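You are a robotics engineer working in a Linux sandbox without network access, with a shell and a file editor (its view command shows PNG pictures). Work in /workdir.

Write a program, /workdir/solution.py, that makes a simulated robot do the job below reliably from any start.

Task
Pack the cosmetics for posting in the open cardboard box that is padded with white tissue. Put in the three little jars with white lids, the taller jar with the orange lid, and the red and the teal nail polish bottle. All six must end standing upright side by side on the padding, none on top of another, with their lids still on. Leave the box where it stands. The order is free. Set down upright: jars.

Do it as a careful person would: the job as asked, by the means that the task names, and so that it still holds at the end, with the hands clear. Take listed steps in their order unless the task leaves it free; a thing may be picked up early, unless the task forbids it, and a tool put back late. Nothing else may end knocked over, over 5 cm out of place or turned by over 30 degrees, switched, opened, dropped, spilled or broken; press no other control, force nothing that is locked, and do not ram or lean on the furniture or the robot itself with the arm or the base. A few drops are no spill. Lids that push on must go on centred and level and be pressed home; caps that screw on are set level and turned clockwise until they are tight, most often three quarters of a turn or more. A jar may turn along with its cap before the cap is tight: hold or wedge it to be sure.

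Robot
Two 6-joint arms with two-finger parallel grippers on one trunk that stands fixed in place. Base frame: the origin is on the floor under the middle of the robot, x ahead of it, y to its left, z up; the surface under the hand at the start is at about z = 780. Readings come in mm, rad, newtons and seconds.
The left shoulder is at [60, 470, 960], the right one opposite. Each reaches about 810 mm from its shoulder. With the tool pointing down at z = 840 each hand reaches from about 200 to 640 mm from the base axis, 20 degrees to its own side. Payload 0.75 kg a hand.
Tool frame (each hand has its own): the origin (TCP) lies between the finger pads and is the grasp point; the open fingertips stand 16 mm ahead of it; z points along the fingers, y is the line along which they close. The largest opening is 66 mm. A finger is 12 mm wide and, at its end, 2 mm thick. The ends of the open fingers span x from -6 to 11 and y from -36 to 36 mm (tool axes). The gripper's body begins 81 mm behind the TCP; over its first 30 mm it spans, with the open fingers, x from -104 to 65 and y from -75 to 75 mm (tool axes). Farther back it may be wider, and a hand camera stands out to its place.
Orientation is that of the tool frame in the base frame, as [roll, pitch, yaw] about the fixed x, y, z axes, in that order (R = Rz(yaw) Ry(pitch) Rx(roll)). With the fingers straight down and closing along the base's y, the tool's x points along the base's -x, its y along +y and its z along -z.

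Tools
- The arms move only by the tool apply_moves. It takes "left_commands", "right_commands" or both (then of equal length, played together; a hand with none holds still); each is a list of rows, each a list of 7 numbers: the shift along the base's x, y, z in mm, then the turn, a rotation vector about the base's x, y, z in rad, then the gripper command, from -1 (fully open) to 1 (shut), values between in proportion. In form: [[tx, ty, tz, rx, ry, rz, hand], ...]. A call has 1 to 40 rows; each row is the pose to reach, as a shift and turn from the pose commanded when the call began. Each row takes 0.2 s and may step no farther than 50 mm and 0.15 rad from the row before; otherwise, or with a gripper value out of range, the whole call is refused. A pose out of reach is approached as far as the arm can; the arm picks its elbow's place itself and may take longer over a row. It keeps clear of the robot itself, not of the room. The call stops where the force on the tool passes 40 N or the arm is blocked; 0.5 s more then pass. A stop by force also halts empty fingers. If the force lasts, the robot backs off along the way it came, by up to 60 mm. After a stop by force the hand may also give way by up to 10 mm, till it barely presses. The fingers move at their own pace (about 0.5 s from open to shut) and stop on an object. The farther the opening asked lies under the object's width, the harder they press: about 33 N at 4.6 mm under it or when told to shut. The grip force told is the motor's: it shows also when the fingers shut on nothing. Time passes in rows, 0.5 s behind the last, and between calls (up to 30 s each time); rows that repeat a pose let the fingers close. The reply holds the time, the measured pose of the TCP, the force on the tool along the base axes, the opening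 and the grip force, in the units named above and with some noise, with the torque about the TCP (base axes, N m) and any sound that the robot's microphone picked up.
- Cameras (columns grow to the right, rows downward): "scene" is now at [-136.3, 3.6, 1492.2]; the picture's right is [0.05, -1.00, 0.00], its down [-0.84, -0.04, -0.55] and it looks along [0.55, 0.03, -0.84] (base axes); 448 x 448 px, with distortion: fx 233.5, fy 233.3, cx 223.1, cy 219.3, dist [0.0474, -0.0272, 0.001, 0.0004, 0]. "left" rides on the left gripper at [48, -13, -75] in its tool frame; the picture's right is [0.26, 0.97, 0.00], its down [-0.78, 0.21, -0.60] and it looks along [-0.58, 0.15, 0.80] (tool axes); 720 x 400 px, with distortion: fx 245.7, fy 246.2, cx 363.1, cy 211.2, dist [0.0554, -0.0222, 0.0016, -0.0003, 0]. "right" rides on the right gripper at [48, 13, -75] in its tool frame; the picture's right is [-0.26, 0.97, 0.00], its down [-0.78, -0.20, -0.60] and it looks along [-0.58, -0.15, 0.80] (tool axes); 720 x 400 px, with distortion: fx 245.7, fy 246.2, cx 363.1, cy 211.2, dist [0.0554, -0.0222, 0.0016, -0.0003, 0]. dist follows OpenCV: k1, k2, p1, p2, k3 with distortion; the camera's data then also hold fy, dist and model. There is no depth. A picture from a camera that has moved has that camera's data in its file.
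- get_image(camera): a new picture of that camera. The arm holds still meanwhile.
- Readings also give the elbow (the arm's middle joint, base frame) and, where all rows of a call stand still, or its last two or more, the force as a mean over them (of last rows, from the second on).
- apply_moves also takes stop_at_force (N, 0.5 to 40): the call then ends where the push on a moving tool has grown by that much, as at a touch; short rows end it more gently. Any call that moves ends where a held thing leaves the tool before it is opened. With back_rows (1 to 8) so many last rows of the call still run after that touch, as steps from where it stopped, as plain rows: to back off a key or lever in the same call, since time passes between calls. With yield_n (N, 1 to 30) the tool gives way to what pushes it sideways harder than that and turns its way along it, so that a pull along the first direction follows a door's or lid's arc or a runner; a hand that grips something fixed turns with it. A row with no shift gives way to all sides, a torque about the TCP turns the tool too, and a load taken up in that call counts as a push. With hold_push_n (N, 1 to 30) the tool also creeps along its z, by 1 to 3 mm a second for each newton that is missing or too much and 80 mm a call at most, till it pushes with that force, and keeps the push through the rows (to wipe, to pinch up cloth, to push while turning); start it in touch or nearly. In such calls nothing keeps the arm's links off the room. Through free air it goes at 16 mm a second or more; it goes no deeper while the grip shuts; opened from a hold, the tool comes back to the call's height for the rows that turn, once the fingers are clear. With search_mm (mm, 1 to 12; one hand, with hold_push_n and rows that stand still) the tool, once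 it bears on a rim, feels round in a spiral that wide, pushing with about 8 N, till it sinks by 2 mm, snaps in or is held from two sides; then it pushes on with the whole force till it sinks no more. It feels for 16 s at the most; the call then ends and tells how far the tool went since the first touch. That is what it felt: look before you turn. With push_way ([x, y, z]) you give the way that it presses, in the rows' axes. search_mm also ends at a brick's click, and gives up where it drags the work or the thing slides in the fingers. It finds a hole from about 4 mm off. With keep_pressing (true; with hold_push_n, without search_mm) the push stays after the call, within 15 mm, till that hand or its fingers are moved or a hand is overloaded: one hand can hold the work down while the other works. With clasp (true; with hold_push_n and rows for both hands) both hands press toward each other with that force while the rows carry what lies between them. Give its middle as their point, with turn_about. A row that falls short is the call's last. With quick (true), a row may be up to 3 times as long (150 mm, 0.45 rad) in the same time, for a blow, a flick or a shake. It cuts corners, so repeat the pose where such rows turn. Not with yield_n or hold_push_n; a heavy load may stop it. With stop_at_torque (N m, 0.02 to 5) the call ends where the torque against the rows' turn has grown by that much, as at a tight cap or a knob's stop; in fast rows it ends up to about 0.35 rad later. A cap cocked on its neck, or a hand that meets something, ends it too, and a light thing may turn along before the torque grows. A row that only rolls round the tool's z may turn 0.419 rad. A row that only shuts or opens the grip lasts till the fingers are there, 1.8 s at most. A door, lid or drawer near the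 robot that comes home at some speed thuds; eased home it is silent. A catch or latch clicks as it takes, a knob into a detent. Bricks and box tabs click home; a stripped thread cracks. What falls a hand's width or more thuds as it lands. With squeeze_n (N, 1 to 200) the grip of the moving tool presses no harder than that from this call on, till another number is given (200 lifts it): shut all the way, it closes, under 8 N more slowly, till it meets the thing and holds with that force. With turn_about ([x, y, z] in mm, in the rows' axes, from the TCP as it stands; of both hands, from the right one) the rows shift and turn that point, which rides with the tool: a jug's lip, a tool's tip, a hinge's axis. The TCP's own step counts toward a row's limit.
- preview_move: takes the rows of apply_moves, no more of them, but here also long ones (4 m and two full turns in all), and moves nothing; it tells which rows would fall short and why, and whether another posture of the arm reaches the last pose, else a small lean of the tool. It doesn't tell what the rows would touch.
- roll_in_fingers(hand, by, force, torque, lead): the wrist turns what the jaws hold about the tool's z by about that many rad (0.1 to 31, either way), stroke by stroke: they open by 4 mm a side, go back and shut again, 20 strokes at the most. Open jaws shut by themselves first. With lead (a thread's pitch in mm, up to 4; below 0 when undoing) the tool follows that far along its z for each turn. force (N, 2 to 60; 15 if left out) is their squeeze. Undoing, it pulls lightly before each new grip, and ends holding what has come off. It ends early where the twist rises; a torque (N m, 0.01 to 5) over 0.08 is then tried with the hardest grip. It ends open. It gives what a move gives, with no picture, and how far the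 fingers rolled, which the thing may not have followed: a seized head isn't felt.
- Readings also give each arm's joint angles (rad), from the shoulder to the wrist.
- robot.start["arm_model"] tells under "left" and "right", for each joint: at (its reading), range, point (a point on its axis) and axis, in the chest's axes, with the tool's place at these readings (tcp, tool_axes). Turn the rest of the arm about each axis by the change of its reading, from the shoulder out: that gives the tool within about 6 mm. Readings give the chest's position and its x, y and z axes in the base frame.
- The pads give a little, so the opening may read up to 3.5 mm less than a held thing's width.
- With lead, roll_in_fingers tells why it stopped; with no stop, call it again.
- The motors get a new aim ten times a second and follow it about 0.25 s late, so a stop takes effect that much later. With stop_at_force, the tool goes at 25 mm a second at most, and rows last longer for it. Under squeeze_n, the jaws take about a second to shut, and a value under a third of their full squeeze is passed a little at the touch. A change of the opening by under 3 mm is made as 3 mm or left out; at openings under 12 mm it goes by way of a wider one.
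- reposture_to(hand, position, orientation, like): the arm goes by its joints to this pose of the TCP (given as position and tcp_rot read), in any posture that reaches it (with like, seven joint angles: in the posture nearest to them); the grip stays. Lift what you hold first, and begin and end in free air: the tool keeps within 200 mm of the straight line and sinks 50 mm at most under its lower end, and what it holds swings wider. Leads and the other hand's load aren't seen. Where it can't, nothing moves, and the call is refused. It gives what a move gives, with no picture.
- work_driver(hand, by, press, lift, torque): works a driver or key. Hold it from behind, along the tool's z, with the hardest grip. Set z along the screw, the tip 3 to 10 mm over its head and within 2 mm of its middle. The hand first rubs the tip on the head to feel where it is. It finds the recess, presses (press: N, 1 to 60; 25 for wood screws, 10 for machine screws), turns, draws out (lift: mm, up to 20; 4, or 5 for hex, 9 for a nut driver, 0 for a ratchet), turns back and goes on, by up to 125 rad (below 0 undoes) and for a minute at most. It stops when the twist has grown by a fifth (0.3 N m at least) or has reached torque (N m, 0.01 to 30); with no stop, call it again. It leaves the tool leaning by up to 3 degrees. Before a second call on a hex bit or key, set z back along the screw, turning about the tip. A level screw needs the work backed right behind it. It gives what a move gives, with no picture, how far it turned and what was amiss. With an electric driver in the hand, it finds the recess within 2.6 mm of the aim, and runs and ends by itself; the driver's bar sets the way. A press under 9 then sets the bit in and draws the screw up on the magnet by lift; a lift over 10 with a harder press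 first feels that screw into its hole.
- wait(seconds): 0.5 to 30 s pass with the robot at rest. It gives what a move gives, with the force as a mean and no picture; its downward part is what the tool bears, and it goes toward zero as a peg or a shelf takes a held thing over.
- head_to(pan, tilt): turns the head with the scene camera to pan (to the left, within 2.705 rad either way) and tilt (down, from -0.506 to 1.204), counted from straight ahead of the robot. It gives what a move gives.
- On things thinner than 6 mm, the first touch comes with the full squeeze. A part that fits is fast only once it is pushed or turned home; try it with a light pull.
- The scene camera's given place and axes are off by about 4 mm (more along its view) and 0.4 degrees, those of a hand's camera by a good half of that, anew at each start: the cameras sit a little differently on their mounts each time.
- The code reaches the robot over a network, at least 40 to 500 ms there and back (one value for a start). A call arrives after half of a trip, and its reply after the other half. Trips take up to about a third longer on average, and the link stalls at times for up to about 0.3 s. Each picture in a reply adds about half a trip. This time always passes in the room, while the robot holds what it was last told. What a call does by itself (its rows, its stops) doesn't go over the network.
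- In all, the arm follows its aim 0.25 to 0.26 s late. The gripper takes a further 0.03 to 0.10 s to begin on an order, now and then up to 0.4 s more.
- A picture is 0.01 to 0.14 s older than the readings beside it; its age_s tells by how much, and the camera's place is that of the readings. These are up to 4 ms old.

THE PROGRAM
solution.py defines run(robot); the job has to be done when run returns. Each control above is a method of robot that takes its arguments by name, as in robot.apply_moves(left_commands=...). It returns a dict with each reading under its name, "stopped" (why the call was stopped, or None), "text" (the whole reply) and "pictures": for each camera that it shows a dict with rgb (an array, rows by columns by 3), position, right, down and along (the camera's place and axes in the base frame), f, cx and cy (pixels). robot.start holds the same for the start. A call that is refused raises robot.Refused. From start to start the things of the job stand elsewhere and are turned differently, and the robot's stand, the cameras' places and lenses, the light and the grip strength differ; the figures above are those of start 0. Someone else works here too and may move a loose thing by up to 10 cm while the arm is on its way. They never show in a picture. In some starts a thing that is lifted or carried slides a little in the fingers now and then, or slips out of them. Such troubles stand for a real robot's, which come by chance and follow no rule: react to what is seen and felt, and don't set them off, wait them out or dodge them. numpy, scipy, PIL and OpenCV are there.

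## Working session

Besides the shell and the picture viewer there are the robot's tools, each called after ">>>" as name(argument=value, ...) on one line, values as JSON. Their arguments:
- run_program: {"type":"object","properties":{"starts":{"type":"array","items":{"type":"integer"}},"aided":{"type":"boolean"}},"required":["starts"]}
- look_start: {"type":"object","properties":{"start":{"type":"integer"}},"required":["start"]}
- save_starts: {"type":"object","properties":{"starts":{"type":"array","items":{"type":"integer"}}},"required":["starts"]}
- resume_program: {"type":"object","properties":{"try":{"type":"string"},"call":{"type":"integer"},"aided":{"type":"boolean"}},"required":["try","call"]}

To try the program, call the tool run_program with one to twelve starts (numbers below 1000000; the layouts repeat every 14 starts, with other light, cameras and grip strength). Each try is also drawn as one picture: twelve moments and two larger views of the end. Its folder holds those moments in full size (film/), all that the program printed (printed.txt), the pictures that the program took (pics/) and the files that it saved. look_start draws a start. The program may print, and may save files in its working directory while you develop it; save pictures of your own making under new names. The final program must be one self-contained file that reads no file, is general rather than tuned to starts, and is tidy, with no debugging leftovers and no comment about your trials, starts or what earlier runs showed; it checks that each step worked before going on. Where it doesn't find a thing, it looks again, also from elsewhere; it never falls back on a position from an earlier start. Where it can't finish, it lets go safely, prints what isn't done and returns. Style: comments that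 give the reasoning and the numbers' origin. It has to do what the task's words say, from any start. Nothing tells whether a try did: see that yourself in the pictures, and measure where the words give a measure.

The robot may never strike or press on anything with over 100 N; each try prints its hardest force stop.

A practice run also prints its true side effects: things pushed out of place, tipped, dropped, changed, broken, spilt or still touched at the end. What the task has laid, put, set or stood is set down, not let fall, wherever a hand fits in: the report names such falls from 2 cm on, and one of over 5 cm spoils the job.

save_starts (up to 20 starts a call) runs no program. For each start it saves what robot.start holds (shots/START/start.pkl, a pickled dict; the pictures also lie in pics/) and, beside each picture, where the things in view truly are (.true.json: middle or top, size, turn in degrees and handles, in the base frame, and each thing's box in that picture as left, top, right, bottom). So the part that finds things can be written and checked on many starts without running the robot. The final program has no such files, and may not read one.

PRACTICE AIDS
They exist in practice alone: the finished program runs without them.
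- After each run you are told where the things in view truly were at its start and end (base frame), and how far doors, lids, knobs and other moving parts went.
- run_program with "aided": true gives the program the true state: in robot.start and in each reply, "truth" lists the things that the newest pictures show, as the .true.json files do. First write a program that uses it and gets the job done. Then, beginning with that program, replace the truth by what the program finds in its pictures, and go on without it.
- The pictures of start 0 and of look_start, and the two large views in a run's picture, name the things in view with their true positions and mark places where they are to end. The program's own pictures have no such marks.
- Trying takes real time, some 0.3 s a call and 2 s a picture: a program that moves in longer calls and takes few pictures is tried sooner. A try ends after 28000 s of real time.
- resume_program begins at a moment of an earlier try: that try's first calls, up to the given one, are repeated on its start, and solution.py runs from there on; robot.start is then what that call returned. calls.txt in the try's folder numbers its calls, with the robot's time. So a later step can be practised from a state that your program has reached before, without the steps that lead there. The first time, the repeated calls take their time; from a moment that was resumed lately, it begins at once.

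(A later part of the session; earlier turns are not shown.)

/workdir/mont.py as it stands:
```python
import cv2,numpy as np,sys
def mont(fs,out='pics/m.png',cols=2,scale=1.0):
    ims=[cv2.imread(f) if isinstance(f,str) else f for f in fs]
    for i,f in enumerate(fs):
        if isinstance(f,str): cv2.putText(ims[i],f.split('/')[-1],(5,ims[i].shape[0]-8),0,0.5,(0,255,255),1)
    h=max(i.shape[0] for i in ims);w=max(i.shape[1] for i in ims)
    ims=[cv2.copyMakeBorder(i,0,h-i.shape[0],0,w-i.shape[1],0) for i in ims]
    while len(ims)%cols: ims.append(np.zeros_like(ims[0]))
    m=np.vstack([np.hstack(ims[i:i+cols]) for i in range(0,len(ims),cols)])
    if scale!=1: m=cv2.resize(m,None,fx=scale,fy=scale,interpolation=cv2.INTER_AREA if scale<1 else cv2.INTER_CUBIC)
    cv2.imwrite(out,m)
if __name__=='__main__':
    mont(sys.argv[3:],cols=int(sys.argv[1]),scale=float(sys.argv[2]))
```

```bash
cd /workdir && cat src/b_see.py src/d_plan.py
```

```text
# ------------------------------------------------------------------- seeing

def step_up(value, at, width):
    """Soft threshold: 0 well under `at`, 1 well over it."""
    return 0.5 + 0.5 * np.tanh((value - at) / width)


class View:
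    """One picture, freed of distortion, with its camera's pose and colour maps."""

    def __init__(self, picture, eye=None, axes=None):
        self.eye = np.array(picture['position'], float) if eye is None else eye
        self.axes = np.array([picture['right'], picture['down'], picture['along']], float).T if axes is None else axes
        self.focal = np.array([picture['f'], picture['fy']])
        self.middle = np.array([picture['cx'], picture['cy']])
        lens = np.array([[picture['f'], 0, picture['cx']], [0, picture['fy'], picture['cy']], [0, 0, 1]])
        dist = np.array(picture['dist'], float)
        rgb = np.asarray(picture['rgb'], np.float32)
        self.rgb = cv2.GaussianBlur(cv2.undistort(rgb, lens, dist), (0, 0), 0.6)
        # 1 where the picture shows the room, 0 on its border and on the robot's own hand.
        self.free = (cv2.undistort(np.ones(rgb.shape[:2], np.float32), lens, dist) > 0.99).astype(np.float32)

    def read_colours(self):
        """Rate colours as log ratios to the wooden top, which cancels light and colour cast."""
        log = np.log(self.rgb + 8)
        grid = self.grid(*WORK_AREA, 6, TABLE)
        seen = self.sample(log, grid)[self.sample(self.free, grid) > 0.99]
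        # Wood is neither dark nor neutral; the box, the floor and the robot are one or both.
        wood = seen[(seen.mean(1) > np.log(70)) & (seen[:, 0] - seen[:, 2] > 0.08)]
        wood = np.median(wood if len(wood) > 20 else log.reshape(-1, 3), axis=0)
        red, green, blue = (log - wood).transpose(2, 0, 1)
        bright, warm, tint = (red + green + blue) / 3, red - blue, green - (red + blue) / 2
        # Thresholds lie half way between the wood (0) and each colour's own value.
        neutral = step_up(-warm, 0.1, 0.06) * step_up(warm, -0.5, 0.1)
        self.colour = {
            'pale': neutral * step_up(bright, -0.55, 0.15),
            'white': step_up(bright - warm, 0.3, 0.2) * step_up(-warm, 0.05, 0.06),
            'black': step_up(-np.maximum(red, green), 0.6, 0.25),
            'orange': step_up(warm, 0.6, 0.2) * step_up(tint + 0.25 * warm, 0.0, 0.1),
            'red': step_up(red - green, 0.5, 0.2) * step_up(-tint - 0.25 * warm, 0.0, 0.1),
            'teal': step_up(green - red, 0.4, 0.2)}
        # For edges plain values are used, as logs would shift a blurred edge to its dark side.
        red, green, blue = (self.rgb / np.exp(wood)).transpose(2, 0, 1)
        self.grey = (red + green + blue) / 3
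        black = -np.maximum(np.maximum(red, green), blue)
        self.cap_image = {'white': blue, 'orange': red - blue, 'red': black, 'teal': black}

    def pixels(self, points):
        local = (points - self.eye) @ self.axes
        return self.middle + self.focal * local[..., :2] / np.maximum(local[..., 2:], 1.0)

    def sample(self, image, points):
        """Values of an image at a two-dimensional array of points in the room."""
        return cv2.remap(image, self.pixels(points).astype(np.float32), None, cv2.INTER_LINEAR)

    def hide(self, points, margin):
        """Mark what the convex body round these points covers, and `margin` px more."""
        hull = cv2.convexHull(self.pixels(points).clip(-5000, 5000).astype(np.int32))
        cv2.fillConvexPoly(self.free, hull, 0)
        cv2.polylines(self.free, [hull], True, 0, 2 * margin + 1)

    @staticmethod
    def grid(centre, half, pitch, z):
        steps = [np.arange(-n, n + 1) * pitch for n in np.ceil(np.broadcast_to(half, 2) / pitch)]
        x, y = np.meshgrid(centre[0] + steps[0], centre[1] + steps[1], indexing='ij')
        return np.dstack([x, y, np.full_like(x, z)])

    def match(self, colour, grid, inside, around):
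        """For each grid point: the colour's share inside a shape less its share round it."""
        seen = self.sample(self.colour[colour] * self.free, grid)
        kernel = inside / inside.sum() - around / around.sum()
        return cv2.filter2D(seen, -1, kernel.astype(np.float32), borderType=cv2.BORDER_REPLICATE)


def fit_outline(view, image, outline, guess, sigma, slack):
    """Fit a known outline to the edges of an image.

    A pose is (x, y, z, yaw, relative change of size), `sigma` how far each may be
    off the guess, `slack` how far (mm) the real edges may stray from the model.
    outline(pose) gives points, their tangents (anticlockwise from above) and
    whether the image falls outward (1), rises (-1) or may do either (0).
    Returns the pose and the share of the visible outline that lies on edges.
    """
    guess = np.array(guess, float)
    sigma = np.maximum(sigma, 1e-6)
    pose, share = guess.copy(), 0.0
    for spread in (1.0, 0.3, 0.1, 0.0):
        points, tangents, sign = outline(pose)
        at = view.pixels(points)
        along = view.pixels(points + 0.1 * tangents) - at
        normal = along[:, ::-1] * [-1, 1] / (np.linalg.norm(along, axis=1)[:, None] + 1e-9)
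        # How many pixels each point moves outward for one sigma of each parameter.
        arm = (points - pose[:3]) * [1, 1, 0]
        motions = [*np.eye(3), np.cross(UP, arm), arm]
        gain = np.array([((view.pixels(points + 0.01 * s * m) - at) * normal).sum(1) * 100
                         for m, s in zip(motions, sigma)]).T
        band = 1.0 + slack * view.focal[0] / np.linalg.norm(points - view.eye, axis=1)
        span = min(np.median(2.5 * spread * np.linalg.norm(gain, axis=1) + 2 * band) + 2, 80)
        offsets = np.arange(-span, span, 0.5)
        lines = (at[:, None] + offsets[:, None] * normal[:, None]).astype(np.float32)
        free = cv2.remap(view.free, lines, None, cv2.INTER_LINEAR) > 0.99
        visible = free[:, len(offsets) // 2]
        if visible.sum() < 10:
            return guess, 0.0
        # The four strongest edges across each point, to a fraction of a pixel.
        slope = -np.gradient(cv2.GaussianBlur(cv2.remap(image, lines, None, cv2.INTER_CUBIC), (7, 1), 1.2), 0.5, axis=1)
        slope = np.where(sign[:, None] == 0, abs(slope), sign[:, None] * slope)
        before, here, after = slope[:, :-2], slope[:, 1:-1], slope[:, 2:]
        peak = np.where((here > before) & (here >= after) & free[:, 1:-1], here, 0).clip(0)
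        where = offsets[1:-1] + 0.25 * (after - before) / np.maximum(2 * here - before - after, 1e-9)
        best = np.argsort(-peak, axis=1)[:, :4]
        peak, where = np.take_along_axis(peak, best, 1), np.take_along_axis(where, best, 1)
        # Wood grain and noise slope by under 0.02 of the wood's brightness a pixel.
        weight = step_up(peak, 0.03, 0.015) * np.sqrt(peak / (peak[:, :1] + 1e-9))

        def support(shifts, width):
            miss = ((shifts @ gain.T)[..., None] - where) / width[:, None]
            return weight * (1 - miss ** 2).clip(0)

        # A random search finds the right edges; least squares then settles on them.
        start = (pose - guess) / sigma
        tries = np.vstack([np.zeros(5), RNG.normal(size=(1500 if spread else 0, 5)) * spread])
        width = band + 0.3 * spread * np.linalg.norm(gain, axis=1)
        shift = tries[np.argmax(support(tries, width).max(2).sum(1) - ((start + tries) ** 2).sum(1))]
        for _ in range(4):
            near = support(shift, width)
            trust = near.max(1) * 4 / band ** 2
            target = where[np.arange(len(where)), near.argmax(1)]
            shift = np.linalg.solve(gain.T * trust @ gain + np.eye(5), gain.T @ (trust * target) - start)
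        pose = pose + shift * sigma
        share = float(np.mean(support(shift, band).max(1)[visible] > 0.3))
    return pose, share


def fit_cap(view, item, top, sigma):
    """Fit an upright item's cap; the pose is that of the middle of its top."""
    angles = np.linspace(0, 2 * np.pi, 48, endpoint=False)
    outward = np.c_[np.cos(angles), np.sin(angles), 0 * angles]

    def outline(pose):
        points = pose[:3] + outward * item.cap * (1 + pose[4])
        facing = ((view.eye - points) * outward).sum(1) > 0
        points[facing, 2] -= item.height - item.cap_low
        return points, np.cross(UP, outward), np.ones(len(points))

    return fit_outline(view, view.cap_image[item.colour], outline, [*top, 0, 0], sigma, 0.2)


def search_item(view, item, centre, half, table=TABLE):
    """Places within `half` of `centre` where the colours suit the item, best first."""
    pitch = 2.0
    if item.colour in ('red', 'teal'):      # a coloured bottle under a black cap
        parts = [(item.colour, 20, 15.0), ('black', 56, item.cap)]
    else:
        parts = [(item.colour, (item.height + item.cap_low) / 2, item.cap)]
    scores = []
    for colour, height, radius in parts:
        grid = view.grid(centre, half + 34, pitch, table + height)
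        distance = np.linalg.norm(view.grid((0, 0), 34, pitch, 0), axis=2)
        scores.append(view.match(colour, grid, distance < radius, abs(distance - radius - 6) < 4).clip(0))
    score = scores[0] if len(scores) == 1 else np.sqrt(scores[0] * (scores[1] + 0.2))
    peaks = (score == cv2.dilate(score, np.ones((15, 15)))) & (score > 0.2)
    peaks &= (abs(grid[..., :2] - centre) <= half).all(2)
    order = np.argsort(-score[peaks])
    return list(zip(grid[peaks][order, :2], score[peaks][order]))


def fit_box(view, box, sigma, table=TABLE):
    """Fit the box's rim; returns (x, y, yaw), the table's height as seen, and the share."""
    corners = np.array([[1, -1], [1, 1], [-1, 1], [-1, -1], [1, -1]]) * (BOX_INNER - 0.5)
    spots, tangents = [], []
    for a, b in zip(corners, corners[1:]):
        length = np.linalg.norm(b - a)
        for s in np.arange(8, length - 7, 5):
            spots.append([*(a + (b - a) * s / length), 0])
            tangents.append([*((b - a) / length), 0])

    def outline(pose):
        axes = turn(UP * pose[3])
        points, along = pose[:3] + spots @ axes.T, tangents @ axes.T
        # Where the dark inner face of a wall shows, the picture brightens at the rim.
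        inner_face = ((view.eye - points) * np.cross(UP, along)).sum(1) > 10
        return points, along, np.where(inner_face, -1, 0)

    pose, share = fit_outline(view, view.grey, outline, [*box[:2], table + BOX_RIM, box[2], 0], sigma, 1.2)
    return pose[[0, 1, 3]], pose[2] - BOX_RIM, share


def search_box(view):
    """Find the box as a pale rectangle of its size, then fit its rim; None if it isn't seen."""
    pitch, best = 4.0, (0.0, None)
    # Padding and outer walls make one pale patch, which lies a little under half the box's height.
    grid = view.grid(WORK_AREA[0], WORK_AREA[1] + 60, pitch, TABLE + 8)
    offsets = view.grid((0, 0), 160, pitch, 0)[..., :2]
    allowed = (abs(grid[..., :2] - WORK_AREA[0]) <= WORK_AREA[1]).all(2)
    for yaw in np.radians(np.arange(0, 180, 5)):
        outside = (abs(base_to_box(np.array([0, 0, yaw]), offsets)) - BOX_HALF).max(2)
        score = view.match('pale', grid, outside < 0, abs(outside - 20) < 10) * allowed
        if score.max() > best[0]:
            best = score.max(), np.r_[grid.reshape(-1, 3)[score.argmax(), :2], yaw]
    if best[0] < 0.35:
        return None
    box, _, share = fit_box(view, best[1], [8, 8, 0, 0.06, 0.0])
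    return box if share > 0.0 else None


# ----------------------------------------------------------------- planning
# The hand comes straight down, and all it could hit are upright prisms. So only its
# lowest pose needs checking. Poses come in arrays, heights are above the table.

CARRY = 20.0          # a carried thing's foot clears what it passes by this much


def prism_gap(beside, above):
    """Distance from a prism, given how far a point is beside it and above its top."""
    return np.where((beside > 0) & (above > 0), np.sqrt(beside ** 2 + above ** 2), np.maximum(beside, above))


def posed(points, x, y, z, yaw, lean):
    """x, y and z of the hand's points, one row for each pose as in tool_axes."""
    ahead = np.outer(np.sin(lean), points[:, 2]) - np.outer(np.cos(lean), points[:, 0])
    down = np.outer(np.cos(lean), points[:, 2]) + np.outer(np.sin(lean), points[:, 0])
    cos, sin = np.cos(yaw)[:, None], np.sin(yaw)[:, None]
    return (np.reshape(x, (-1, 1)) + ahead * cos - points[:, 1] * sin,
            np.reshape(y, (-1, 1)) + ahead * sin + points[:, 1] * cos, z - down)


def item_gap(hand, item, x, y, foot):
    """The hand's distance from a standing item; a bottle is narrow above its shoulder."""
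    distance = np.sqrt((hand[0] - np.reshape(x, (-1, 1))) ** 2 + (hand[1] - np.reshape(y, (-1, 1))) ** 2)
    gap = prism_gap(distance - item.cap, hand[2] - foot - item.height)
    if item.radius > item.cap:
        gap = np.minimum(gap, prism_gap(distance - item.radius, hand[2] - foot - item.cap_low))
    return gap.min(1)


def wall_gap(hand, inside):
    """The distance from the walls of a hand given in the box's axes, inside or outside it."""
    u, v = abs(hand[0]), abs(hand[1])
    if inside:
        return prism_gap(np.minimum(BOX_INNER[0] - u, BOX_INNER[1] - v), hand[2] - BOX_RIM).min(1)
    return prism_gap(np.maximum(u - BOX_HALF[0], v - BOX_HALF[1]), hand[2] - BOX_RIM).min(1)


def posture(shoulder, x, y, z, yaw, lean):
    """What is left of the arm's reach, and how far the hand is turned from the arm's line."""
    x, y = x - shoulder[0], y - shoulder[1]
    back = WRIST * np.sin(lean)
    stretch = np.sqrt((x - back * np.cos(yaw)) ** 2 + (y - back * np.sin(yaw)) ** 2
                      + (TABLE + z + WRIST * np.cos(lean) - shoulder[2]) ** 2)
    return STRETCH - stretch, wrap(yaw - np.arctan2(y, x))


def risk(gaps, roll, lean):
    """One number to minimise: each 3 mm less of a gap counts e times more.

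    Upright hands are liked a little better, and the wrist stays within 2 rad of its 3.
    """
    return (sum(np.exp(-np.clip(gap, -60, 60) / 3) for gap in gaps)
            + 0.3 * lean ** 2 + 0.003 * roll ** 2 + 10 * (abs(roll) - 2).clip(0))


def release_opening(item):
    return 2 * item.cap + 8      # the pads come clear by 4 mm a side


def packing_risk(plans, box, todo, shoulders, packed):
    """Risk of each plan: an array of (u, v, yaw, lean) for each item, in the box's axes."""
    total = 0
    standing = [(item, *item.spot) for item in packed]
    for item, shoulder, (u, v, yaw, lean) in zip(todo, shoulders, plans.transpose(1, 2, 0)):
        hand = posed(hand_points(release_opening(item)).astype(plans.dtype), u, v, BOX_FLOOR + item.grip, yaw, lean)
        gaps = [wall_gap(hand, True), np.minimum(BOX_INNER[0] - abs(u), BOX_INNER[1] - abs(v)) - item.radius - 1]
        for other, x, y in standing:
            gaps += [item_gap(hand, other, x, y, BOX_FLOOR), np.hypot(u - x, v - y) - item.radius - other.radius - 1]
        spare, roll = posture(np.r_[base_to_box(box, shoulder[:2]), shoulder[2]],
                              u, v, BOX_RIM + 4 + CARRY + item.grip, yaw, lean)
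        total = total + risk(gaps + [spare + 6], roll, lean)
        standing.append((item, u, v))
    return total


def plan_packing(box, todo, shoulders, packed, leans, hint=None):
    """Choose spot, heading and lean for all items still to pack, by evolving many plans.

    `leans` holds each item's least and greatest lean, `hint` an earlier plan.
    Returns the best plan, in the box's axes, and its risk.
    """
    count, rounds = 96, 200 * len(todo) // (1 if hint is None else 4)
    each = np.arange(count)
    headings = [np.arctan2(*-base_to_box(box, shoulder[:2])[::-1]) for shoulder in shoulders]

    def fresh():
        plans = RNG.uniform(-1, 1, (count, len(todo), 4)) * [85, 30, 1.5, 0.4]
        plans[..., 2] += headings
        return plans

    def rate(plans):
        plans[..., 3] = plans[..., 3].clip(*np.transpose(leans))
        return packing_risk(plans.astype(np.float32), box, todo, shoulders, packed)

    plans = fresh()
    if hint is not None:
        plans[:count // 4] = hint
    risks = rate(plans)
    for step in range(rounds):
        trial = plans.copy()
        one, other = RNG.integers(0, len(todo), (2, count))
        kind = RNG.random(count)
        nudges = RNG.normal(size=plans.shape) * [20, 12, 0.6, 0.15] * np.exp(RNG.uniform(-3, 0, (count, 1, 1)))
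        nudges *= RNG.random(plans.shape) < 0.6
        # Mostly one item is nudged; else it is placed anew, two swap spots, or all are nudged.
        trial[each, one] += nudges[each, one]
        trial[kind > 0.8] += nudges[kind > 0.8] / 4
        anew, swap = kind < 0.1, (kind > 0.1) & (kind < 0.2)
        trial[anew, one[anew]] = fresh()[anew, one[anew]]
        trial[swap, one[swap], :2] = plans[swap, other[swap], :2]
        trial[swap, other[swap], :2] = plans[swap, one[swap], :2]
        trial_risks = rate(trial)
        better = trial_risks < risks
        plans[better], risks[better] = trial[better], trial_risks[better]
        if step > rounds / 3 and step % (rounds // 12) == 0:      # the better half multiplies
            keep = np.tile(np.argsort(risks)[:count // 2], 2)
            plans, risks = plans[keep], risks[keep]
    return plans[risks.argmin()], float(risks.min())
```

```bash
cd /workdir && cat src/e_job.py src/z_dev.py lib.py st.py sp.py; ls runs
```

```text
# ------------------------------------------------------------------ the job

PARK = {'left': np.array([300.0, 380.0, 1060.0]), 'right': np.array([300.0, -380.0, 1060.0])}
LEANS = (-0.2, 0.55)      # farther back the hand hides the item, farther on the camera gets low
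HOVER = 40.0              # TCP above a cap for the aiming look: the tips clear it by 24 mm


class Surprise(Exception):
    """Something is not as expected, so the table has to be looked over anew."""


class Job:
    def __init__(self, robot):
        self.robot = robot
        self.arms = {side: Arm(robot, side) for side in ('left', 'right')}
        self.items = cosmetics()
        self.box = None
        self.plan = {}            # item: (arm, [u, v, yaw, lean])
        self.held = None

    def on_table(self):
        return [item for item in self.items if item.xy is not None]

    def packed(self):
        return [item for item in self.items if item.spot is not None]

    def nearest_arm(self, item):
        return self.arms['left' if item.xy[1] > 0 else 'right']

    def travel(self, arm, position, yaw, lean, height):
        """Rise to `height`, cross over to `position` and go down to it."""
        start = np.r_[arm.position[:2], max(height, arm.position[2])]
        over = np.r_[position[:2], max(height, position[2])]
        legs = [(start, arm.axes)] if height > arm.position[2] + 8 else []
        # The wrist can't turn through its back, so a wide turn goes by way of the middle.
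        radial = [np.arctan2(*(p - SHOULDER[arm.side])[1::-1]) for p in (start, (start + over) / 2, over)]
        rolls = wrap(np.arctan2(-arm.axes[0, 1], arm.axes[1, 1]) - radial[0]), wrap(yaw - radial[2])
        if abs(rolls[0] - rolls[1]) > 2:
            legs.append(((start + over) / 2, tool_axes(radial[1] + np.mean(rolls), lean)))
        legs.append((over, tool_axes(yaw, lean)))
        if over[2] > position[2] + 1:
            legs.append((position, tool_axes(yaw, lean)))
        for leg in legs:
            if not arm.move(*leg):
                raise Surprise('the %s arm was stopped on its way' % arm.side)

    def park(self, arm):
        if np.linalg.norm(arm.position - PARK[arm.side]) > 40:
            lean = np.arcsin(arm.axes[2, 0]) * -1 if self.held else 0.0
            self.travel(arm, PARK[arm.side], 0.0, lean, TABLE + 160)

    def survey(self):
        """Find the box and the items that stand on the table with the head camera."""
        for arm in self.arms.values():
            self.park(arm)
        view = View(self.robot.get_image(camera='scene')['pictures']['scene'])
        view.read_colours()
        self.box = search_box(view)
        loose = [item for item in self.items if item.spot is None and item is not self.held]
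        for colour in ('white', 'red', 'teal', 'orange'):
            group = [item for item in loose if item.colour == colour]
            if not group:
                continue
            found = []
            for xy, score in search_item(view, group[0], *WORK_AREA):
                if score > 0.35 and (abs(base_to_box(self.box, xy)) > BOX_HALF).any() and len(found) < len(group):
                    pose, share = fit_cap(view, group[0], np.r_[xy, TABLE + group[0].height], [4, 4, 0, 0, 0.1 * (colour == 'white')])
                    if share > 0.7:
                        found.append(pose)
            found.sort(key=lambda pose: pose[4])
            for item, pose in zip(group, found):
                top = view.eye + (pose[:3] - view.eye) * (TABLE + item.height - view.eye[2]) / (pose[2] - view.eye[2])
                item.xy = top[:2]
        log('survey', self.box, [(i.name, i.xy) for i in self.items])

    def sight(self, view, item, within):
        """The middle of the item's top as a hand's view shows it near its known place, or None."""
        for xy, _ in search_item(view, item, item.xy, within)[:2]:
            pose, share = fit_cap(view, item, np.r_[xy, TABLE + item.height], [3, 3, 8, 0, 0])
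            log('   sight', item.name, pose[:3] - np.r_[item.xy, TABLE + item.height], round(share, 2))
            if share > 0.7:
                return pose[:3]
        return None

    def calibrate(self, arm):
        """Look at the arm's own items from three postures and learn its errors from them."""
        group = [item for item in self.on_table() if self.nearest_arm(item) is arm]
        middle = np.mean([item.xy for item in group], axis=0)
        top = TABLE + max(item.height for item in group)
        radial = np.arctan2(*(middle - SHOULDER[arm.side][:2])[::-1])
        shifts = []
        for height, roll, lean in ((190, 0.0, 0.0), (130, 0.9, 0.0), (150, -0.6, 0.3)):
            # The camera's clear band lies 0.13 rad beyond the fingers' line.
            axes = tool_axes(radial + roll, lean)
            ray = axes @ [-0.13, 0, 1]
            eye = np.r_[middle, top] - ray * (height + 75) / -ray[2]
            self.travel(arm, eye - axes @ [48, 0, -75], radial + roll, lean, 0)
            picture = arm.picture()
            shifts.append(arm.find_camera(picture))
            arm.camera_shift = np.median(shifts, axis=0)
            view = arm.view(picture)
            tops = {item: self.sight(view, item, 20 if arm.sightings else 40) for item in group}
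            arm.learn(view, {item: top for item, top in tops.items() if top is not None})
        log('calib', arm.side, np.degrees(arm.zero_errors), arm.offset, np.array(shifts))

    def replan(self):
        todo = [item for item in self.items if item.xy is not None]
        arms = [self.nearest_arm(item) for item in todo]
        shoulders = [SHOULDER[arm.side] + arm.offset for arm in arms]
        plan, risk_ = plan_packing(self.box, todo, shoulders, self.packed(), [LEANS] * len(todo))
        self.plan = {item: (arm, step) for item, arm, step in zip(todo, arms, plan)}
        log('plan', round(risk_, 2), plan * [1, 1, 57.3, 57.3])

    def pick_yaw(self, arm, item, lean, opening):
        """The heading that leaves most room round the hand at the item's place."""
        yaw = np.radians(np.arange(-180, 180, 5.0))
        lean = np.full_like(yaw, lean)
        spot = base_to_box(self.box, item.xy)
        spare, roll = posture(SHOULDER[arm.side] + arm.offset, *item.xy, 115 + item.grip, yaw, lean)
        gaps = [spare + 6]
        for width, z in ((opening, item.grip), (OPEN, item.height + HOVER)):
            hand = posed(hand_points(width), *spot, z, yaw - self.box[2], lean)
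            gaps.append(wall_gap(hand, False) - 4)
            gaps += [item_gap(hand, other, *base_to_box(self.box, other.xy), 0) - 4 for other in self.on_table() if other is not item]
        risks = risk(gaps, roll, lean)
        log('   pick gap', np.min(gaps, 0)[risks.argmin()] + 4, 'roll', np.degrees(roll[risks.argmin()]))
        return yaw[risks.argmin()]

    def pick(self, arm, item, lean):
        opening = min(2 * item.cap + 18, OPEN)
        yaw = self.pick_yaw(arm, item, lean, opening)
        axes = tool_axes(yaw, lean)
        arm.opening = OPEN
        self.travel(arm, np.r_[item.xy, TABLE + item.height + HOVER], yaw, lean, TABLE + 145)
        view = arm.look()
        top = self.sight(view, item, 14)
        if top is None:
            raise Surprise('the %s is not where it stood' % item.name)
        seen = arm.axes.T @ (top - arm.position)
        arm.learn(view, {item: top})
        top = arm.position + arm.axes @ seen
        log('   top', top - np.r_[item.xy, TABLE + item.height])
        z = (top[2] + TABLE + item.height) / 2 - item.height + item.grip
        xy = top[:2] - PAD * axes[:2, 0]
        arm.opening = opening
        arm.settle(np.r_[xy, arm.position[2] - 8], axes, 2)
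        if arm.lower(xy, axes, z, z + 4):
            raise Surprise('the fingers met something on the way down to the %s' % item.name)
        view = arm.look()
        pose, share = fit_cap(view, item, top, [3, 3, 3, 0, 0])
        log('   at grasp', arm.axes.T @ (pose[:3] - arm.position), round(share, 2), 'pos err', arm.position - np.r_[xy, z])
        arm.grip(0)
        log('   width', arm.width)
        if abs(arm.width - 2 * item.cap + 1.5) > 3:
            arm.grip(opening)
            raise Surprise('the fingers did not close on the %s' % item.name)
        self.in_hand = arm.axes.T @ (pose[:3] - arm.position) * [1, 0, 1]
        self.held, item.xy = item, None

    def place(self, arm, item, step):
        u, v, yaw, lean = step
        yaw += self.box[2]
        axes = tool_axes(yaw, lean)
        low = TABLE + BOX_RIM + 4 + CARRY + item.grip
        high = max([low] + [TABLE + other.height + CARRY + item.grip for other in self.on_table() if other.height > BOX_RIM + 4 and item.height > 50])
        xy = box_to_base(self.box, np.array([u, v])) - PAD * axes[:2, 0]
        arm.move(arm.position + 12 * UP, arm.axes)
        self.travel(arm, np.r_[xy, low], yaw, lean, high)
        view = arm.look()
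        top = arm.position + arm.axes @ self.in_hand
        pose, share = fit_cap(view, item, top, [3, 3, 5, 0, 0])
        log('   in hand', arm.axes.T @ (pose[:3] - top), round(share, 2), 'width', arm.width)
        if arm.width < 2 * item.cap - 5:
            raise Surprise('the %s has slipped out' % item.name)
        angles = np.linspace(0, 2 * np.pi, 16)
        view.hide(np.array([top + [r * np.cos(a), r * np.sin(a), z] for a in angles for r, z in ((item.cap, 0), (item.radius, -item.cap_low), (item.radius, -item.height))]), 5)
        box, table, share = fit_box(view, self.box, [5, 5, 3, 0.03, 0])
        log('   box', np.r_[box[:2] - self.box[:2], table - TABLE, np.degrees(box[2] - self.box[2])], round(share, 2))
        if share < 0.6:
            raise Surprise('the box is not where it stood')
        axes = turn(UP * (box[2] - self.box[2])) @ axes
        xy = box_to_base(box, np.array([u, v])) - PAD * axes[:2, 0]
        arm.settle(np.r_[xy, arm.position[2] - 4], axes, 2)
        floor = TABLE + BOX_FLOOR + item.grip
        touch = arm.lower(xy, axes, floor - 15, floor + 10)
        log('   touch', touch, arm.position - np.r_[xy, floor])
        item.spot = base_to_box(box, arm.position[:2] + PAD * axes[:2, 0])
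        arm.grip(release_opening(item))
        log('   opened', arm.position - np.r_[xy, floor])
        self.held = None
        xy = arm.position[:2]
        arm.move(np.r_[xy, arm.position[2] + 10], axes)
        log('   up', arm.position - np.r_[xy, floor])
        arm.move(np.r_[xy, TABLE + max(BOX_RIM, item.height) + HOVER], axes)
        log('   up', arm.position - np.r_[xy, floor])
        arm.grip(OPEN)
        view = arm.look()
        top = np.r_[box_to_base(box, item.spot), TABLE + BOX_FLOOR + item.height]
        pose, share = fit_cap(view, item, top, [3, 3, 3, 0, 0])
        log('   stands', pose[:3] - top, round(share, 2))

    def run(self):
        self.robot.head_to(pan=0.0, tilt=0.95)
        self.survey()
        for arm in self.arms.values():
            self.calibrate(arm)
            self.park(arm)
        self.replan()
        for _ in range(10):
            if not self.on_table():
                break
            item = self.on_table()[0]
            arm, step = self.plan[item]
            for other in self.arms.values():
                if other is not arm:
                    self.park(other)
            log(item.name, step * [1, 1, 57.3, 57.3])
            try:
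                self.pick(arm, item, step[3])
                self.place(arm, item, step)
            except Surprise as surprise:
                print(surprise)
                log('SURPRISE', surprise)
                if self.held:
                    break
                self.survey()
                self.replan()
        for arm in self.arms.values():
            self.park(arm)
        self.robot.get_image(camera='scene')


def run(robot):
    Job(robot).run()


import pickle, time, traceback
np.set_printoptions(suppress=True, precision=1, linewidth=250)
LINES = []
def log(*a):
    LINES.append('[%d] ' % len(CALLS) + ' '.join(('%.2f' % x if isinstance(x, float) else str(x)) for x in a).replace('\n', '').replace('array', ''))
CALLS = []
class Recorder:
    def __init__(s, r): s.r = r; s.start = r.start; s.Refused = r.Refused
    def __getattr__(s, name):
        def f(**k):
            o = getattr(s.r, name)(**k); CALLS.append((name, k, o))
            if o.get('stopped'): log('STOPPED', o['stopped'])
            return o
        return f
_run = run
def run(robot):
    t = time.time()
    try: _run(Recorder(robot))
    except Exception:
        log(traceback.format_exc()); print(traceback.format_exc()[-700:])
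    log('END real %.0f s, clock' % (time.time() - t), [c[2]['clock'] for c in CALLS if 'clock' in c[2]][-1:])
    open('log.txt', 'w').write('\n'.join(LINES) + '\n')
    pickle.dump((robot.start, CALLS), open('calls.pkl', 'wb'))
import glob,pickle,sys,time
src=''.join(open(f).read() for f in sorted(glob.glob('/workdir/src/[a-y]_*.py')))
open('/workdir/main.py','w').write(src)
import importlib,main
from main import *
from mont import mont
NS=[0,1,2,3,4,5,6,8,9,12,13]
def load(n): return pickle.load(open(f'runs/005_start{n}/log.pkl','rb')),pickle.load(open(f'runs/005_start{n}/truth.pkl','rb'))
def tname(it): return it.name+' cap'
def draw(im,v,P,col,k=1,off=(0,0)):
    for u in (v.pixels(P)-off+.5)*k-.5: cv2.circle(im,tuple((u.clip(-1e4,1e4)*16).astype(int)),12,col,-1,cv2.LINE_AA,4)
def ring(c,r,n=24):
    a=np.linspace(0,2*np.pi,n,endpoint=False);return np.array(c)+np.c_[r*np.cos(a),r*np.sin(a),0*a]
def rim(box,z,half=BOX_HALF):
    c=np.array([[1,-1],[1,1],[-1,1],[-1,-1],[1,-1]])*half
    s=np.vstack([np.linspace(a,b,25) for a,b in zip(c,c[1:])]);return np.c_[box_to_base(box,s),np.full(len(s),z)]
def bgr(v): return np.ascontiguousarray(v.rgb[...,::-1].clip(0,255).astype(np.uint8))
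np.set_printoptions(suppress=True,precision=1,linewidth=200)
def sview(p):
    v=View(p);v.read_colours();return v
class Fake:
    def __init__(s,n): s.start=pickle.load(open(f'shots/{n}/start.pkl','rb'))
import pickle,sys,glob,numpy as np
np.set_printoptions(suppress=True,precision=1,linewidth=200)
def show(run,a,b):
    d=glob.glob(f'runs/*{run}')[-1];st,C=pickle.load(open(d+'/calls.pkl','rb'));last=st
    for i,(n,k,o) in enumerate(C,1):
        if n!='apply_moves':
            if a<=i<=b: print(i,n,k)
            continue
        s=[x for x in k if x.endswith('commands')][0].split('_')[0];r=np.array(k[s+'_commands'])
        if a<=i<=b: print(i,s[0],len(r),'cmd',r[-1,:3],'got',np.subtract(o[s+'_position'],last[s+'_position']),'z',o[s+'_position'][2],'dq',(1000*np.subtract(o[s+'_joint angles'],last[s+'_joint angles']))[[0,1,3,4,5,6]].round().astype(int),'F',np.array(o[s+'_contact_force']).round().astype(int),'w',o[s+'_gripper_width'],'dt %.1f'%(o['clock']-last['clock']),'STOP' if o['stopped'] else '')
        last=o
if __name__=='__main__':
  A=sys.argv[1:]
  for j in range(0,len(A),3): print('--',A[j]);show(A[j],int(A[j+1]),int(A[j+2]))
import pickle,sys,cv2,glob
from mont import mont
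d=glob.glob(f'runs/*{sys.argv[1]}')[-1];st,C=pickle.load(open(d+'/calls.pkl','rb'));ims=[]
for a in sys.argv[2:]:
    i=int(a)-1
    while C[i][0]!='get_image': i-=1
    cam=C[i][1]['camera'];im=C[i][2]['pictures'][cam]['rgb'][...,::-1].copy()
    im=cv2.resize(im[140:270,107:341],(540,300),interpolation=cv2.INTER_CUBIC) if cam=='scene' else im[:300,90:630].copy()
    cv2.putText(im,f'{i+1} {cam}',(5,290),0,.6,(0,255,255),1);ims.append(im)
mont(ims,cols=3)
002_start0
003_start0
004_start0
004_start1
004_start2
004_start3
004_start4
004_start5
004_start6
005_start0
005_start1
005_start12
005_start13
005_start2
005_start3
005_start4
005_start5
005_start6
005_start8
005_start9
006_start3
007_start3
008_start0
008_start1
008_start10
008_start2
008_start4
008_start5
008_start6
008_start7
008_start8
008_start9
```

```bash
cd /workdir && cat runs/008_start1/log.txt | cut -c1-220; python st.py 008_start1 20 75
```

```text
[4] survey [314.2  -5.    0.2] [('lip balm', ([298.5, 259.9])), ('brow wax', ([257.8, 189.4])), ('eye cream', ([348.9, 189.6])), ('red nail polish', ([ 348.6, -172.8])), ('teal nail polish', ([ 257. , -172.7])), ('night 
[6]    sight lip balm [ 7.2 -2.6  0.7] 1.00
[6]    sight brow wax [10.6 -3.8 -1.8] 1.00
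[6]    sight eye cream [ 8.8 -0.3  3.1] 1.00
[8]    sight lip balm [-2.  -1.9  0.4] 1.00
[8]    sight brow wax [18.3  0.7 -1.2] 0.03
[8]    sight eye cream [-2.1 -1.6  0.4] 1.00
[10]    sight lip balm [-0.1  0.5 -0.2] 1.00
[10]    sight brow wax [ 0.7 -0.  -0.4] 1.00
[10]    sight eye cream [0.  0.8 0.4] 1.00
[10] calib left [-0.4  0.   0.   1.7  1.3 -2.8] [4.  2.6 0. ] [[ 1.3  1.9 -2.7] [ 0.5  1.  -3.1] [-0.4  1.4 -2.1]]
[13]    sight red nail polish [ 4.7  0.9 -6.3] 1.00
[13]    sight teal nail polish [ 4.4 -4.3 -0.9] 0.88
[13]    sight night cream [ 9.1 -2.7 -3.9] 0.98
[15]    sight red nail polish [0.2 2.4 0.3] 0.94
[15]    sight teal nail polish [0.3 1.5 1.9] 1.00
[15]    sight night cream [0.9 1.6 4.7] 1.00
[17]    sight red nail polish [-0.7  1.  -2.6] 1.00
[17]    sight night cream [-0.2 -0.1 -2.3] 1.00
[17] calib right [-0.1 -0.4  0.2  0.7 -0.4  2.7] [-3.3 -3.   0.3] [[ 2.9 -0.9 -0. ] [ 2.8 -0.6 -2.3] [ 2.5  0.3  0.2]]
[18] plan 0.43 [[ 50.   23.1 -90.3  -5.7] [-15.9  23.7 -90.6  -8.9] [ 18.  -20.8 -89.8   7.6] [-38.  -23.7  90.7  -0.5] [ 75.2 -20.9  84.6   8.2] [-74.8  17.5 138.9  -6.2]]
[18] lip balm [ 50.   23.1 -90.3  -5.7]
[18]    pick gap 25.45 roll -37.80
[21]    sight lip balm [ 0.6 -1.1 -0.4] 1.00
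[21]    top [ 0.1 -0.7 -0.3]
[27]    at grasp [ 2.1  0.4 -3.6] 0.94 pos err [-0.6  0.2 -0.5]
[28]    width 36.70
[32]    in hand [-0.9  0.8  0.1] 0.77 width 36.70
[32]    box [-4.5  0.1  4.9  0.1] 0.98
[38]    touch True [-1.1  2.4 66.6]
[39]    opened [-2.   3.3 66.9]
[40]    up [ 1.6 -2.5 82.7]
[41]    up [ 0.5 -0.8 86.8]
[43]    stands [-0.6  5.  -0.7] 0.12
[43] brow wax [-15.9  23.7 -90.6  -8.9]
[43]    pick gap 32.45 roll 25.62
[47]    sight brow wax [0.5 0.7 0.5] 1.00
[47]    top [0.5 0.4 0.3]
[54]    at grasp [ 3.6 -1.7 -5.4] 1.00 pos err [ 1.2  1.4 -1.3]
[55]    width 38.60
[59]    in hand [-1.   0.9  0.9] 0.74 width 38.60
[59]    box [-2.5  0.2  3.2  0.2] 1.00
[73]    touch True [ 0.4 -0.3 -1.1]
[74]    opened [ 0.3  1.1 -2.6]
[75]    up [-0.7  1.9  1.7]
[76]    up [ 1.5 -1.7 81.8]
[78]    stands [ 1.4 -0.2 -4.6] 0.33
[78] eye cream [ 18.  -20.8 -89.8   7.6]
[78]    pick gap 68.81 roll -0.25
[82]    sight eye cream [-0.5 -0.2  0.3] 1.00
[82]    top [-0.4 -0.2  0.2]
[89]    at grasp [ 0.4  0.3 -5.6] 0.96 pos err [-0.6  0.4 -0.5]
[90]    width 42.60
[94]    in hand [-1.6  0.9 -0.4] 0.90 width 42.60
[94]    box [-3.3 -1.2  2.3 -0.5] 1.00
[108]    touch True [-0.9  0.1 -0.1]
[109]    opened [ 0.3  1.5 -0.4]
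[110]    up [-0.6  2.2  2.2]
[111]    up [ 1.5 -2.4 72.5]
[113]    stands [ 0.7 -0.1  0.4] 1.00
[115] red nail polish [-38.  -23.7  90.7  -0.5]
[115]    pick gap 35.90 roll -0.80
[118]    sight red nail polish [-0.8  0.7  0.7] 1.00
[118]    top [-0.7  0.4  0.6]
[125]    at grasp [  2.1  -0.8 -10.8] 0.92 pos err [-0.3  0.4  0.8]
[126]    width 16.80
[131]    in hand [-0.4  0.6  1.9] 1.00 width 16.80
[131]    box [-2.   0.3  2.6  0.1] 0.99
[147]    touch True [-0.8 -0.8  0.3]
[148]    opened [-1.4 -0.8  0.2]
[149]    up [ 1.  -0.9  3.8]
[150]    up [ 0.   2.1 47.4]
[152]    stands [0.2 0.1 0.4] 0.75
[152] teal nail polish [ 75.2 -20.9  84.6   8.2]
[152]    pick gap 24.96 roll 33.74
[156]    sight teal nail polish [0.9 1.2 0.1] 0.98
[156]    top [ 0.7  0.7 -0. ]
[164]    at grasp [  0.1   0.7 -11.6] 0.90 pos err [ 0.3 -0.9  0.1]
[165]    width 16.80
[170]    in hand [ 0.1 -0.4  0.8] 1.00 width 16.80
[170]    box [-4.4  0.3  3.6  0.1] 0.98
[177]    touch True [-2.  -3.1 61.3]
[178]    opened [-1.4 -3.  61.4]
[179]    up [ 1.4  3.2 77.6]
[180]    up [ 1.  -1.7 52.4]
[182]    stands [-0.2  0.2  1.2] 0.85
[182] night cream [-74.8  17.5 138.9  -6.2]
[182]    pick gap 126.37 roll 2.38
[186]    sight night cream [ 0.4 -0.3  0.6] 1.00
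[186]    top [ 0.3 -0.2  0.4]
[193]    at grasp [  3.6   0.5 -11.6] 1.00 pos err [0.5 0.  0.1]
[194]    width 47.60
[198]    in hand [-0.   0.7  0.2] 0.97 width 47.60
[198]    box [-1.2 -0.1  2.3  0.3] 0.98
[213]    touch True [0.8 0.6 0.8]
[214]    opened [0.5 0.  0.2]
[215]    up [0.9 0.2 8.6]
[216]    up [ 0.2  0.  44.1]
[218]    stands [0.  0.1 1.9] 0.96
[221] END real 387 s, clock [325.9]
-- 008_start1
20 l 4 cmd [ -3.9   0.5 -82.8] got [ -0.7  -3.8 -78.3] z 847.5 dq [  12  154  109  -19 -267   19] F [ 3 -2  7] w 66.1 dt 1.7 
21 get_image {'camera': 'left'}
22 l 1 cmd [ 6.1 -7.3 -5.2] got [ 1.3 -2.9 -9.6] z 837.9 dq [  5  38 -11  -5 -13  13] F [-9 10  2] w 56.0 dt 2.0 
23 l 1 cmd [ -2.1   5.  -13.8] got [  2.7  -1.5 -10.2] z 827.7 dq [  0  23   9 -12 -50  17] F [ 3 -2  6] w 56.0 dt 1.2 
24 l 1 cmd [ -2.4   0.7 -11. ] got [ -1.8   0.8 -11.3] z 816.4 dq [  0  30   9   2 -28   0] F [ 3 -3  6] w 56.0 dt 1.1 
25 l 1 cmd [-0.4 -0.  -9.5] got [-0.6  0.  -9. ] z 807.4 dq [  0  21   8   1 -32   0] F [ 3 -4  7] w 56.0 dt 1.1 
26 l 1 cmd [ 0.2 -0.1 -4. ] got [-0.3  0.  -5.1] z 802.3 dq [  0  14   2   0 -12   2] F [ 1 -1  6] w 56.0 dt 1.2 
27 get_image {'camera': 'left'}
28 l 3 cmd [0. 0. 0.] got [ 0.3  0.4 -0.5] z 801.8 dq [-3  1  0  4 -2 -2] F [0 1 7] w 36.7 dt 2.5 
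29 l 1 cmd [ 6.1 -5.6 23.2] got [-1.   1.2  9.8] z 811.6 dq [  0 -26  -5   2  37  -2] F [ -2   3 -11] w 36.7 dt 1.1 
30 l 4 cmd [-0.5  2.  87.1] got [ 2.9 -0.3 84.4] z 896.0 dq [   0 -183  -98   12  281  -22] F [ -1   1 -11] w 36.7 dt 1.8 
31 l 11 cmd [  54.3 -233.5   -9. ] got [  58.  -232.8   -1.4] z 894.6 dq [  227   721 -1175    24   459   186] F [-15  26  -4] w 36.7 dt 3.1 
32 get_image {'camera': 'left'}
33 l 1 cmd [-4.4 -0.8  6. ] got [-4.3 -1.8 -8.5] z 886.1 dq [  7   7  20   0 -21  20] F [ 15 -24   2] w 36.7 dt 2.0 
34 l 1 cmd [2.6 2.8 4.5] got [-0.1  1.3 -0.3] z 885.8 dq [ -2  -9  15   4 -10   1] F [ 17 -29   0] w 36.7 dt 1.1 
35 l 1 cmd [-1.5 -3.2  8.9] got [-0.3  0.1  4.2] z 890.0 dq [ 0 -5 -7  0 10  0] F [ 0  2 -8] w 36.7 dt 1.1 
36 l 1 cmd [ -1.7   2.8 -29.1] got [ -0.6   1.4 -12.6] z 877.4 dq [  2   0  46  -7 -45   0] F [ 12 -19   2] w 36.7 dt 1.2 
37 l 1 cmd [  3.1  -0.1 -11.1] got [ 1.3 -2.6 -4.1] z 873.3 dq [  0   0  12   0 -32   0] F [  7 -12   4] w 36.7 dt 1.1 
38 l 1 cmd [-3.1  0.1 11.1] got [-1.5  3.1 -0.7] z 872.6 dq [ 0  0  3  1 14  0] F [ 4 -5 -3] w 36.7 dt 1.2 
39 l 3 cmd [0. 0. 0.] got [-0.9  0.9  0.3] z 872.9 dq [0 0 0 2 6 0] F [  6 -10  -2] w 45.9 dt 1.7 
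40 l 1 cmd [ 4.5 -1.9 28. ] got [ 1.6 -2.5 15.8] z 888.7 dq [  0 -14 -29   0  28  -1] F [ 2 -6 -6] w 45.9 dt 1.2 
41 l 1 cmd [-3.4  5.4 -1.7] got [-1.1  1.8  4.1] z 892.8 dq [ -2 -11   5   4   8   0] F [ 15 -25  -1] w 45.9 dt 1.2 
42 l 3 cmd [0. 0. 0.] got [ 0.   0.4 -0.3] z 892.5 dq [0 0 0 0 0 0] F [ 16 -26   0] w 65.8 dt 1.8 
43 get_image {'camera': 'left'}
44 l 2 cmd [ 1.4 -2.2 36.5] got [ 0.9 -1.2 32.8] z 925.3 dq [  0  -7 -94   0 101   0] F [-2  2 -9] w 65.8 dt 2.0 
45 l 11 cmd [-97.  164.9  -7.2] got [-95.3 162.6  13.1] z 938.4 dq [ -52 -644  995   64 -300  790] F [ 10 -15   0] w 65.8 dt 3.1 
46 l 4 cmd [ -1.8   2.3 -97.8] got [ -2.1   3.8 -87.8] z 850.6 dq [ -23  135  150   46 -284  -42] F [ 2 -4  5] w 65.8 dt 2.0 
47 get_image {'camera': 'left'}
48 l 1 cmd [ 7.2 -7.7 -5.2] got [ 3.2 -3.  -8.4] z 842.2 dq [ -5  33 -20   3  -7  -8] F [-9 11  3] w 57.7 dt 2.4 
49 l 1 cmd [ -4.6   2.7 -13.8] got [ 1.7 -1.9 -9.6] z 832.6 dq [  3  23   6  -5 -35  -6] F [ 3 -2  6] w 57.7 dt 1.2 
50 l 1 cmd [ -1.7   1.2 -11. ] got [ -1.9   1.  -10.1] z 822.5 dq [  4  17  14   0 -30   0] F [ 2 -3  7] w 57.7 dt 1.2 
51 l 1 cmd [  2.1   1.5 -11. ] got [  0.5   0.4 -11.1] z 811.4 dq [ -6  30   0   5 -24  -3] F [ 1 -4  6] w 57.7 dt 1.2 
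52 l 1 cmd [-1.5 -1.2 -4. ] got [-0.8 -1.7 -4.2] z 807.2 dq [  6   9   5   0 -21  10] F [ 4 -3  6] w 57.7 dt 1.1 
53 l 1 cmd [ 2.5  2.6 -2. ] got [ 2.   2.8 -2.9] z 804.3 dq [-11   7   3   2  -4 -14] F [-2  0  4] w 57.7 dt 1.4 
54 get_image {'camera': 'left'}
55 l 3 cmd [0. 0. 0.] got [-0.1  0.2 -0.5] z 803.8 dq [0 0 0 0 0 0] F [-4  3  4] w 38.6 dt 2.4 
56 l 1 cmd [ 4.9 -6.4 23.9] got [-0.7  1.5  7.8] z 811.6 dq [  0 -14  -8  -2  37   0] F [ -2   2 -10] w 38.6 dt 1.1 
57 l 4 cmd [-0.4  1.8 89.3] got [ 2.2 -1.5 90.4] z 902.0 dq [   0 -175 -102  -10  271   23] F [ -1   2 -10] w 38.6 dt 1.8 
58 l 11 cmd [  27.9 -177.5  -11.9] got [  29.1 -177.9   -3.1] z 898.9 dq [ 194  559 -912  -86  352 -651] F [-12  26  -4] w 38.6 dt 3.1 
59 get_image {'camera': 'left'}
60 l 1 cmd [-1.   1.8 -7.8] got [ 0.3 -1.8 -3.9] z 895.0 dq [  9  10  -7 -23  -3   4] F [ 2 -5  6] w 38.6 dt 1.8 
61 l 1 cmd [2.7 1.4 2.4] got [  0.4   1.7 -10.6] z 884.4 dq [  0   0  36  -3 -41  15] F [  9 -20   2] w 38.6 dt 1.2 
62 l 1 cmd [ -1.9   2.1 -24.5] got [ -0.5   0.5 -10. ] z 874.4 dq [ -2   0  33   3 -40   4] F [ 2 -6  6] w 38.6 dt 1.1 
63 l 1 cmd [ -3.3  -1.7 -11. ] got [ -1.1  -0.3 -11.4] z 863.0 dq [  2  17   9   2 -19  -2] F [ 4 -5  6] w 38.6 dt 1.1 
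64 l 1 cmd [  3.3   1.4 -11. ] got [  0.3   0.7 -11.1] z 851.9 dq [ -2   9  19   0 -30  -5] F [ 3 -6  5] w 38.6 dt 1.1 
65 l 1 cmd [ -2.1  -2.  -11. ] got [  0.6  -0.8 -10.8] z 841.1 dq [  0  18   6   0 -21   0] F [ 2 -5  6] w 38.6 dt 1.2 
66 l 1 cmd [ -0.4   0.  -11. ] got [  0.4   0.1 -11.5] z 829.6 dq [  2  17   5  -5 -20   5] F [ 4 -6  6] w 38.6 dt 1.1 
67 l 1 cmd [ -1.1  -0.3 -10.5] got [ -1.5  -0.7 -10.1] z 819.5 dq [  0   9  21   5 -35   0] F [ 3 -6  5] w 38.6 dt 1.2 
68 l 1 cmd [ 5.7 -1.9 -0.4] got [ 0.7  0.8 -5.4] z 814.1 dq [-2 12 -4 -2 -2  5] F [-11  20   2] w 38.6 dt 1.1 
69 l 1 cmd [-1.8  3.5 -7.5] got [ 1.6 -0.2 -3. ] z 811.1 dq [ -2   2   6  -3 -14   2] F [ 2 -7  5] w 38.6 dt 1.2 
70 l 1 cmd [-4.7 -1.7 -4. ] got [-1.  0. -3.] z 808.1 dq [  2   2   8   0 -11  -3] F [ 7 -9  9] w 38.6 dt 1.1 
71 l 1 cmd [ 1.3 -4.2 -0.5] got [ 0.  -0.1 -0.1] z 808.0 dq [ 0  0  0  2 -1 -7] F [-5 16  9] w 38.6 dt 1.2 
72 l 1 cmd [-1.2  1.3 -3.8] got [-0.1 -0.4  0. ] z 808.0 dq [ 0  3 -7  0  7  7] F [-9 25 11] w 38.6 dt 1.1 
73 l 1 cmd [4.5 4.5 8.4] got [0. 0. 0.] z 808.0 dq [ 0  2 -1  0  0  0] F [  8 -19   8] w 38.6 dt 1.1 
74 l 3 cmd [0. 0. 0.] got [-0.1  1.3 -1.5] z 806.5 dq [ 2  0  5 -4  0  0] F [  5 -11   3] w 48.4 dt 1.8 
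75 l 1 cmd [ 2.5 -6.  27.2] got [-0.7  2.   4.3] z 810.8 dq [-2 -4 -9  2 26  0] F [-2  3 -9] w 48.4 dt 1.2 
```

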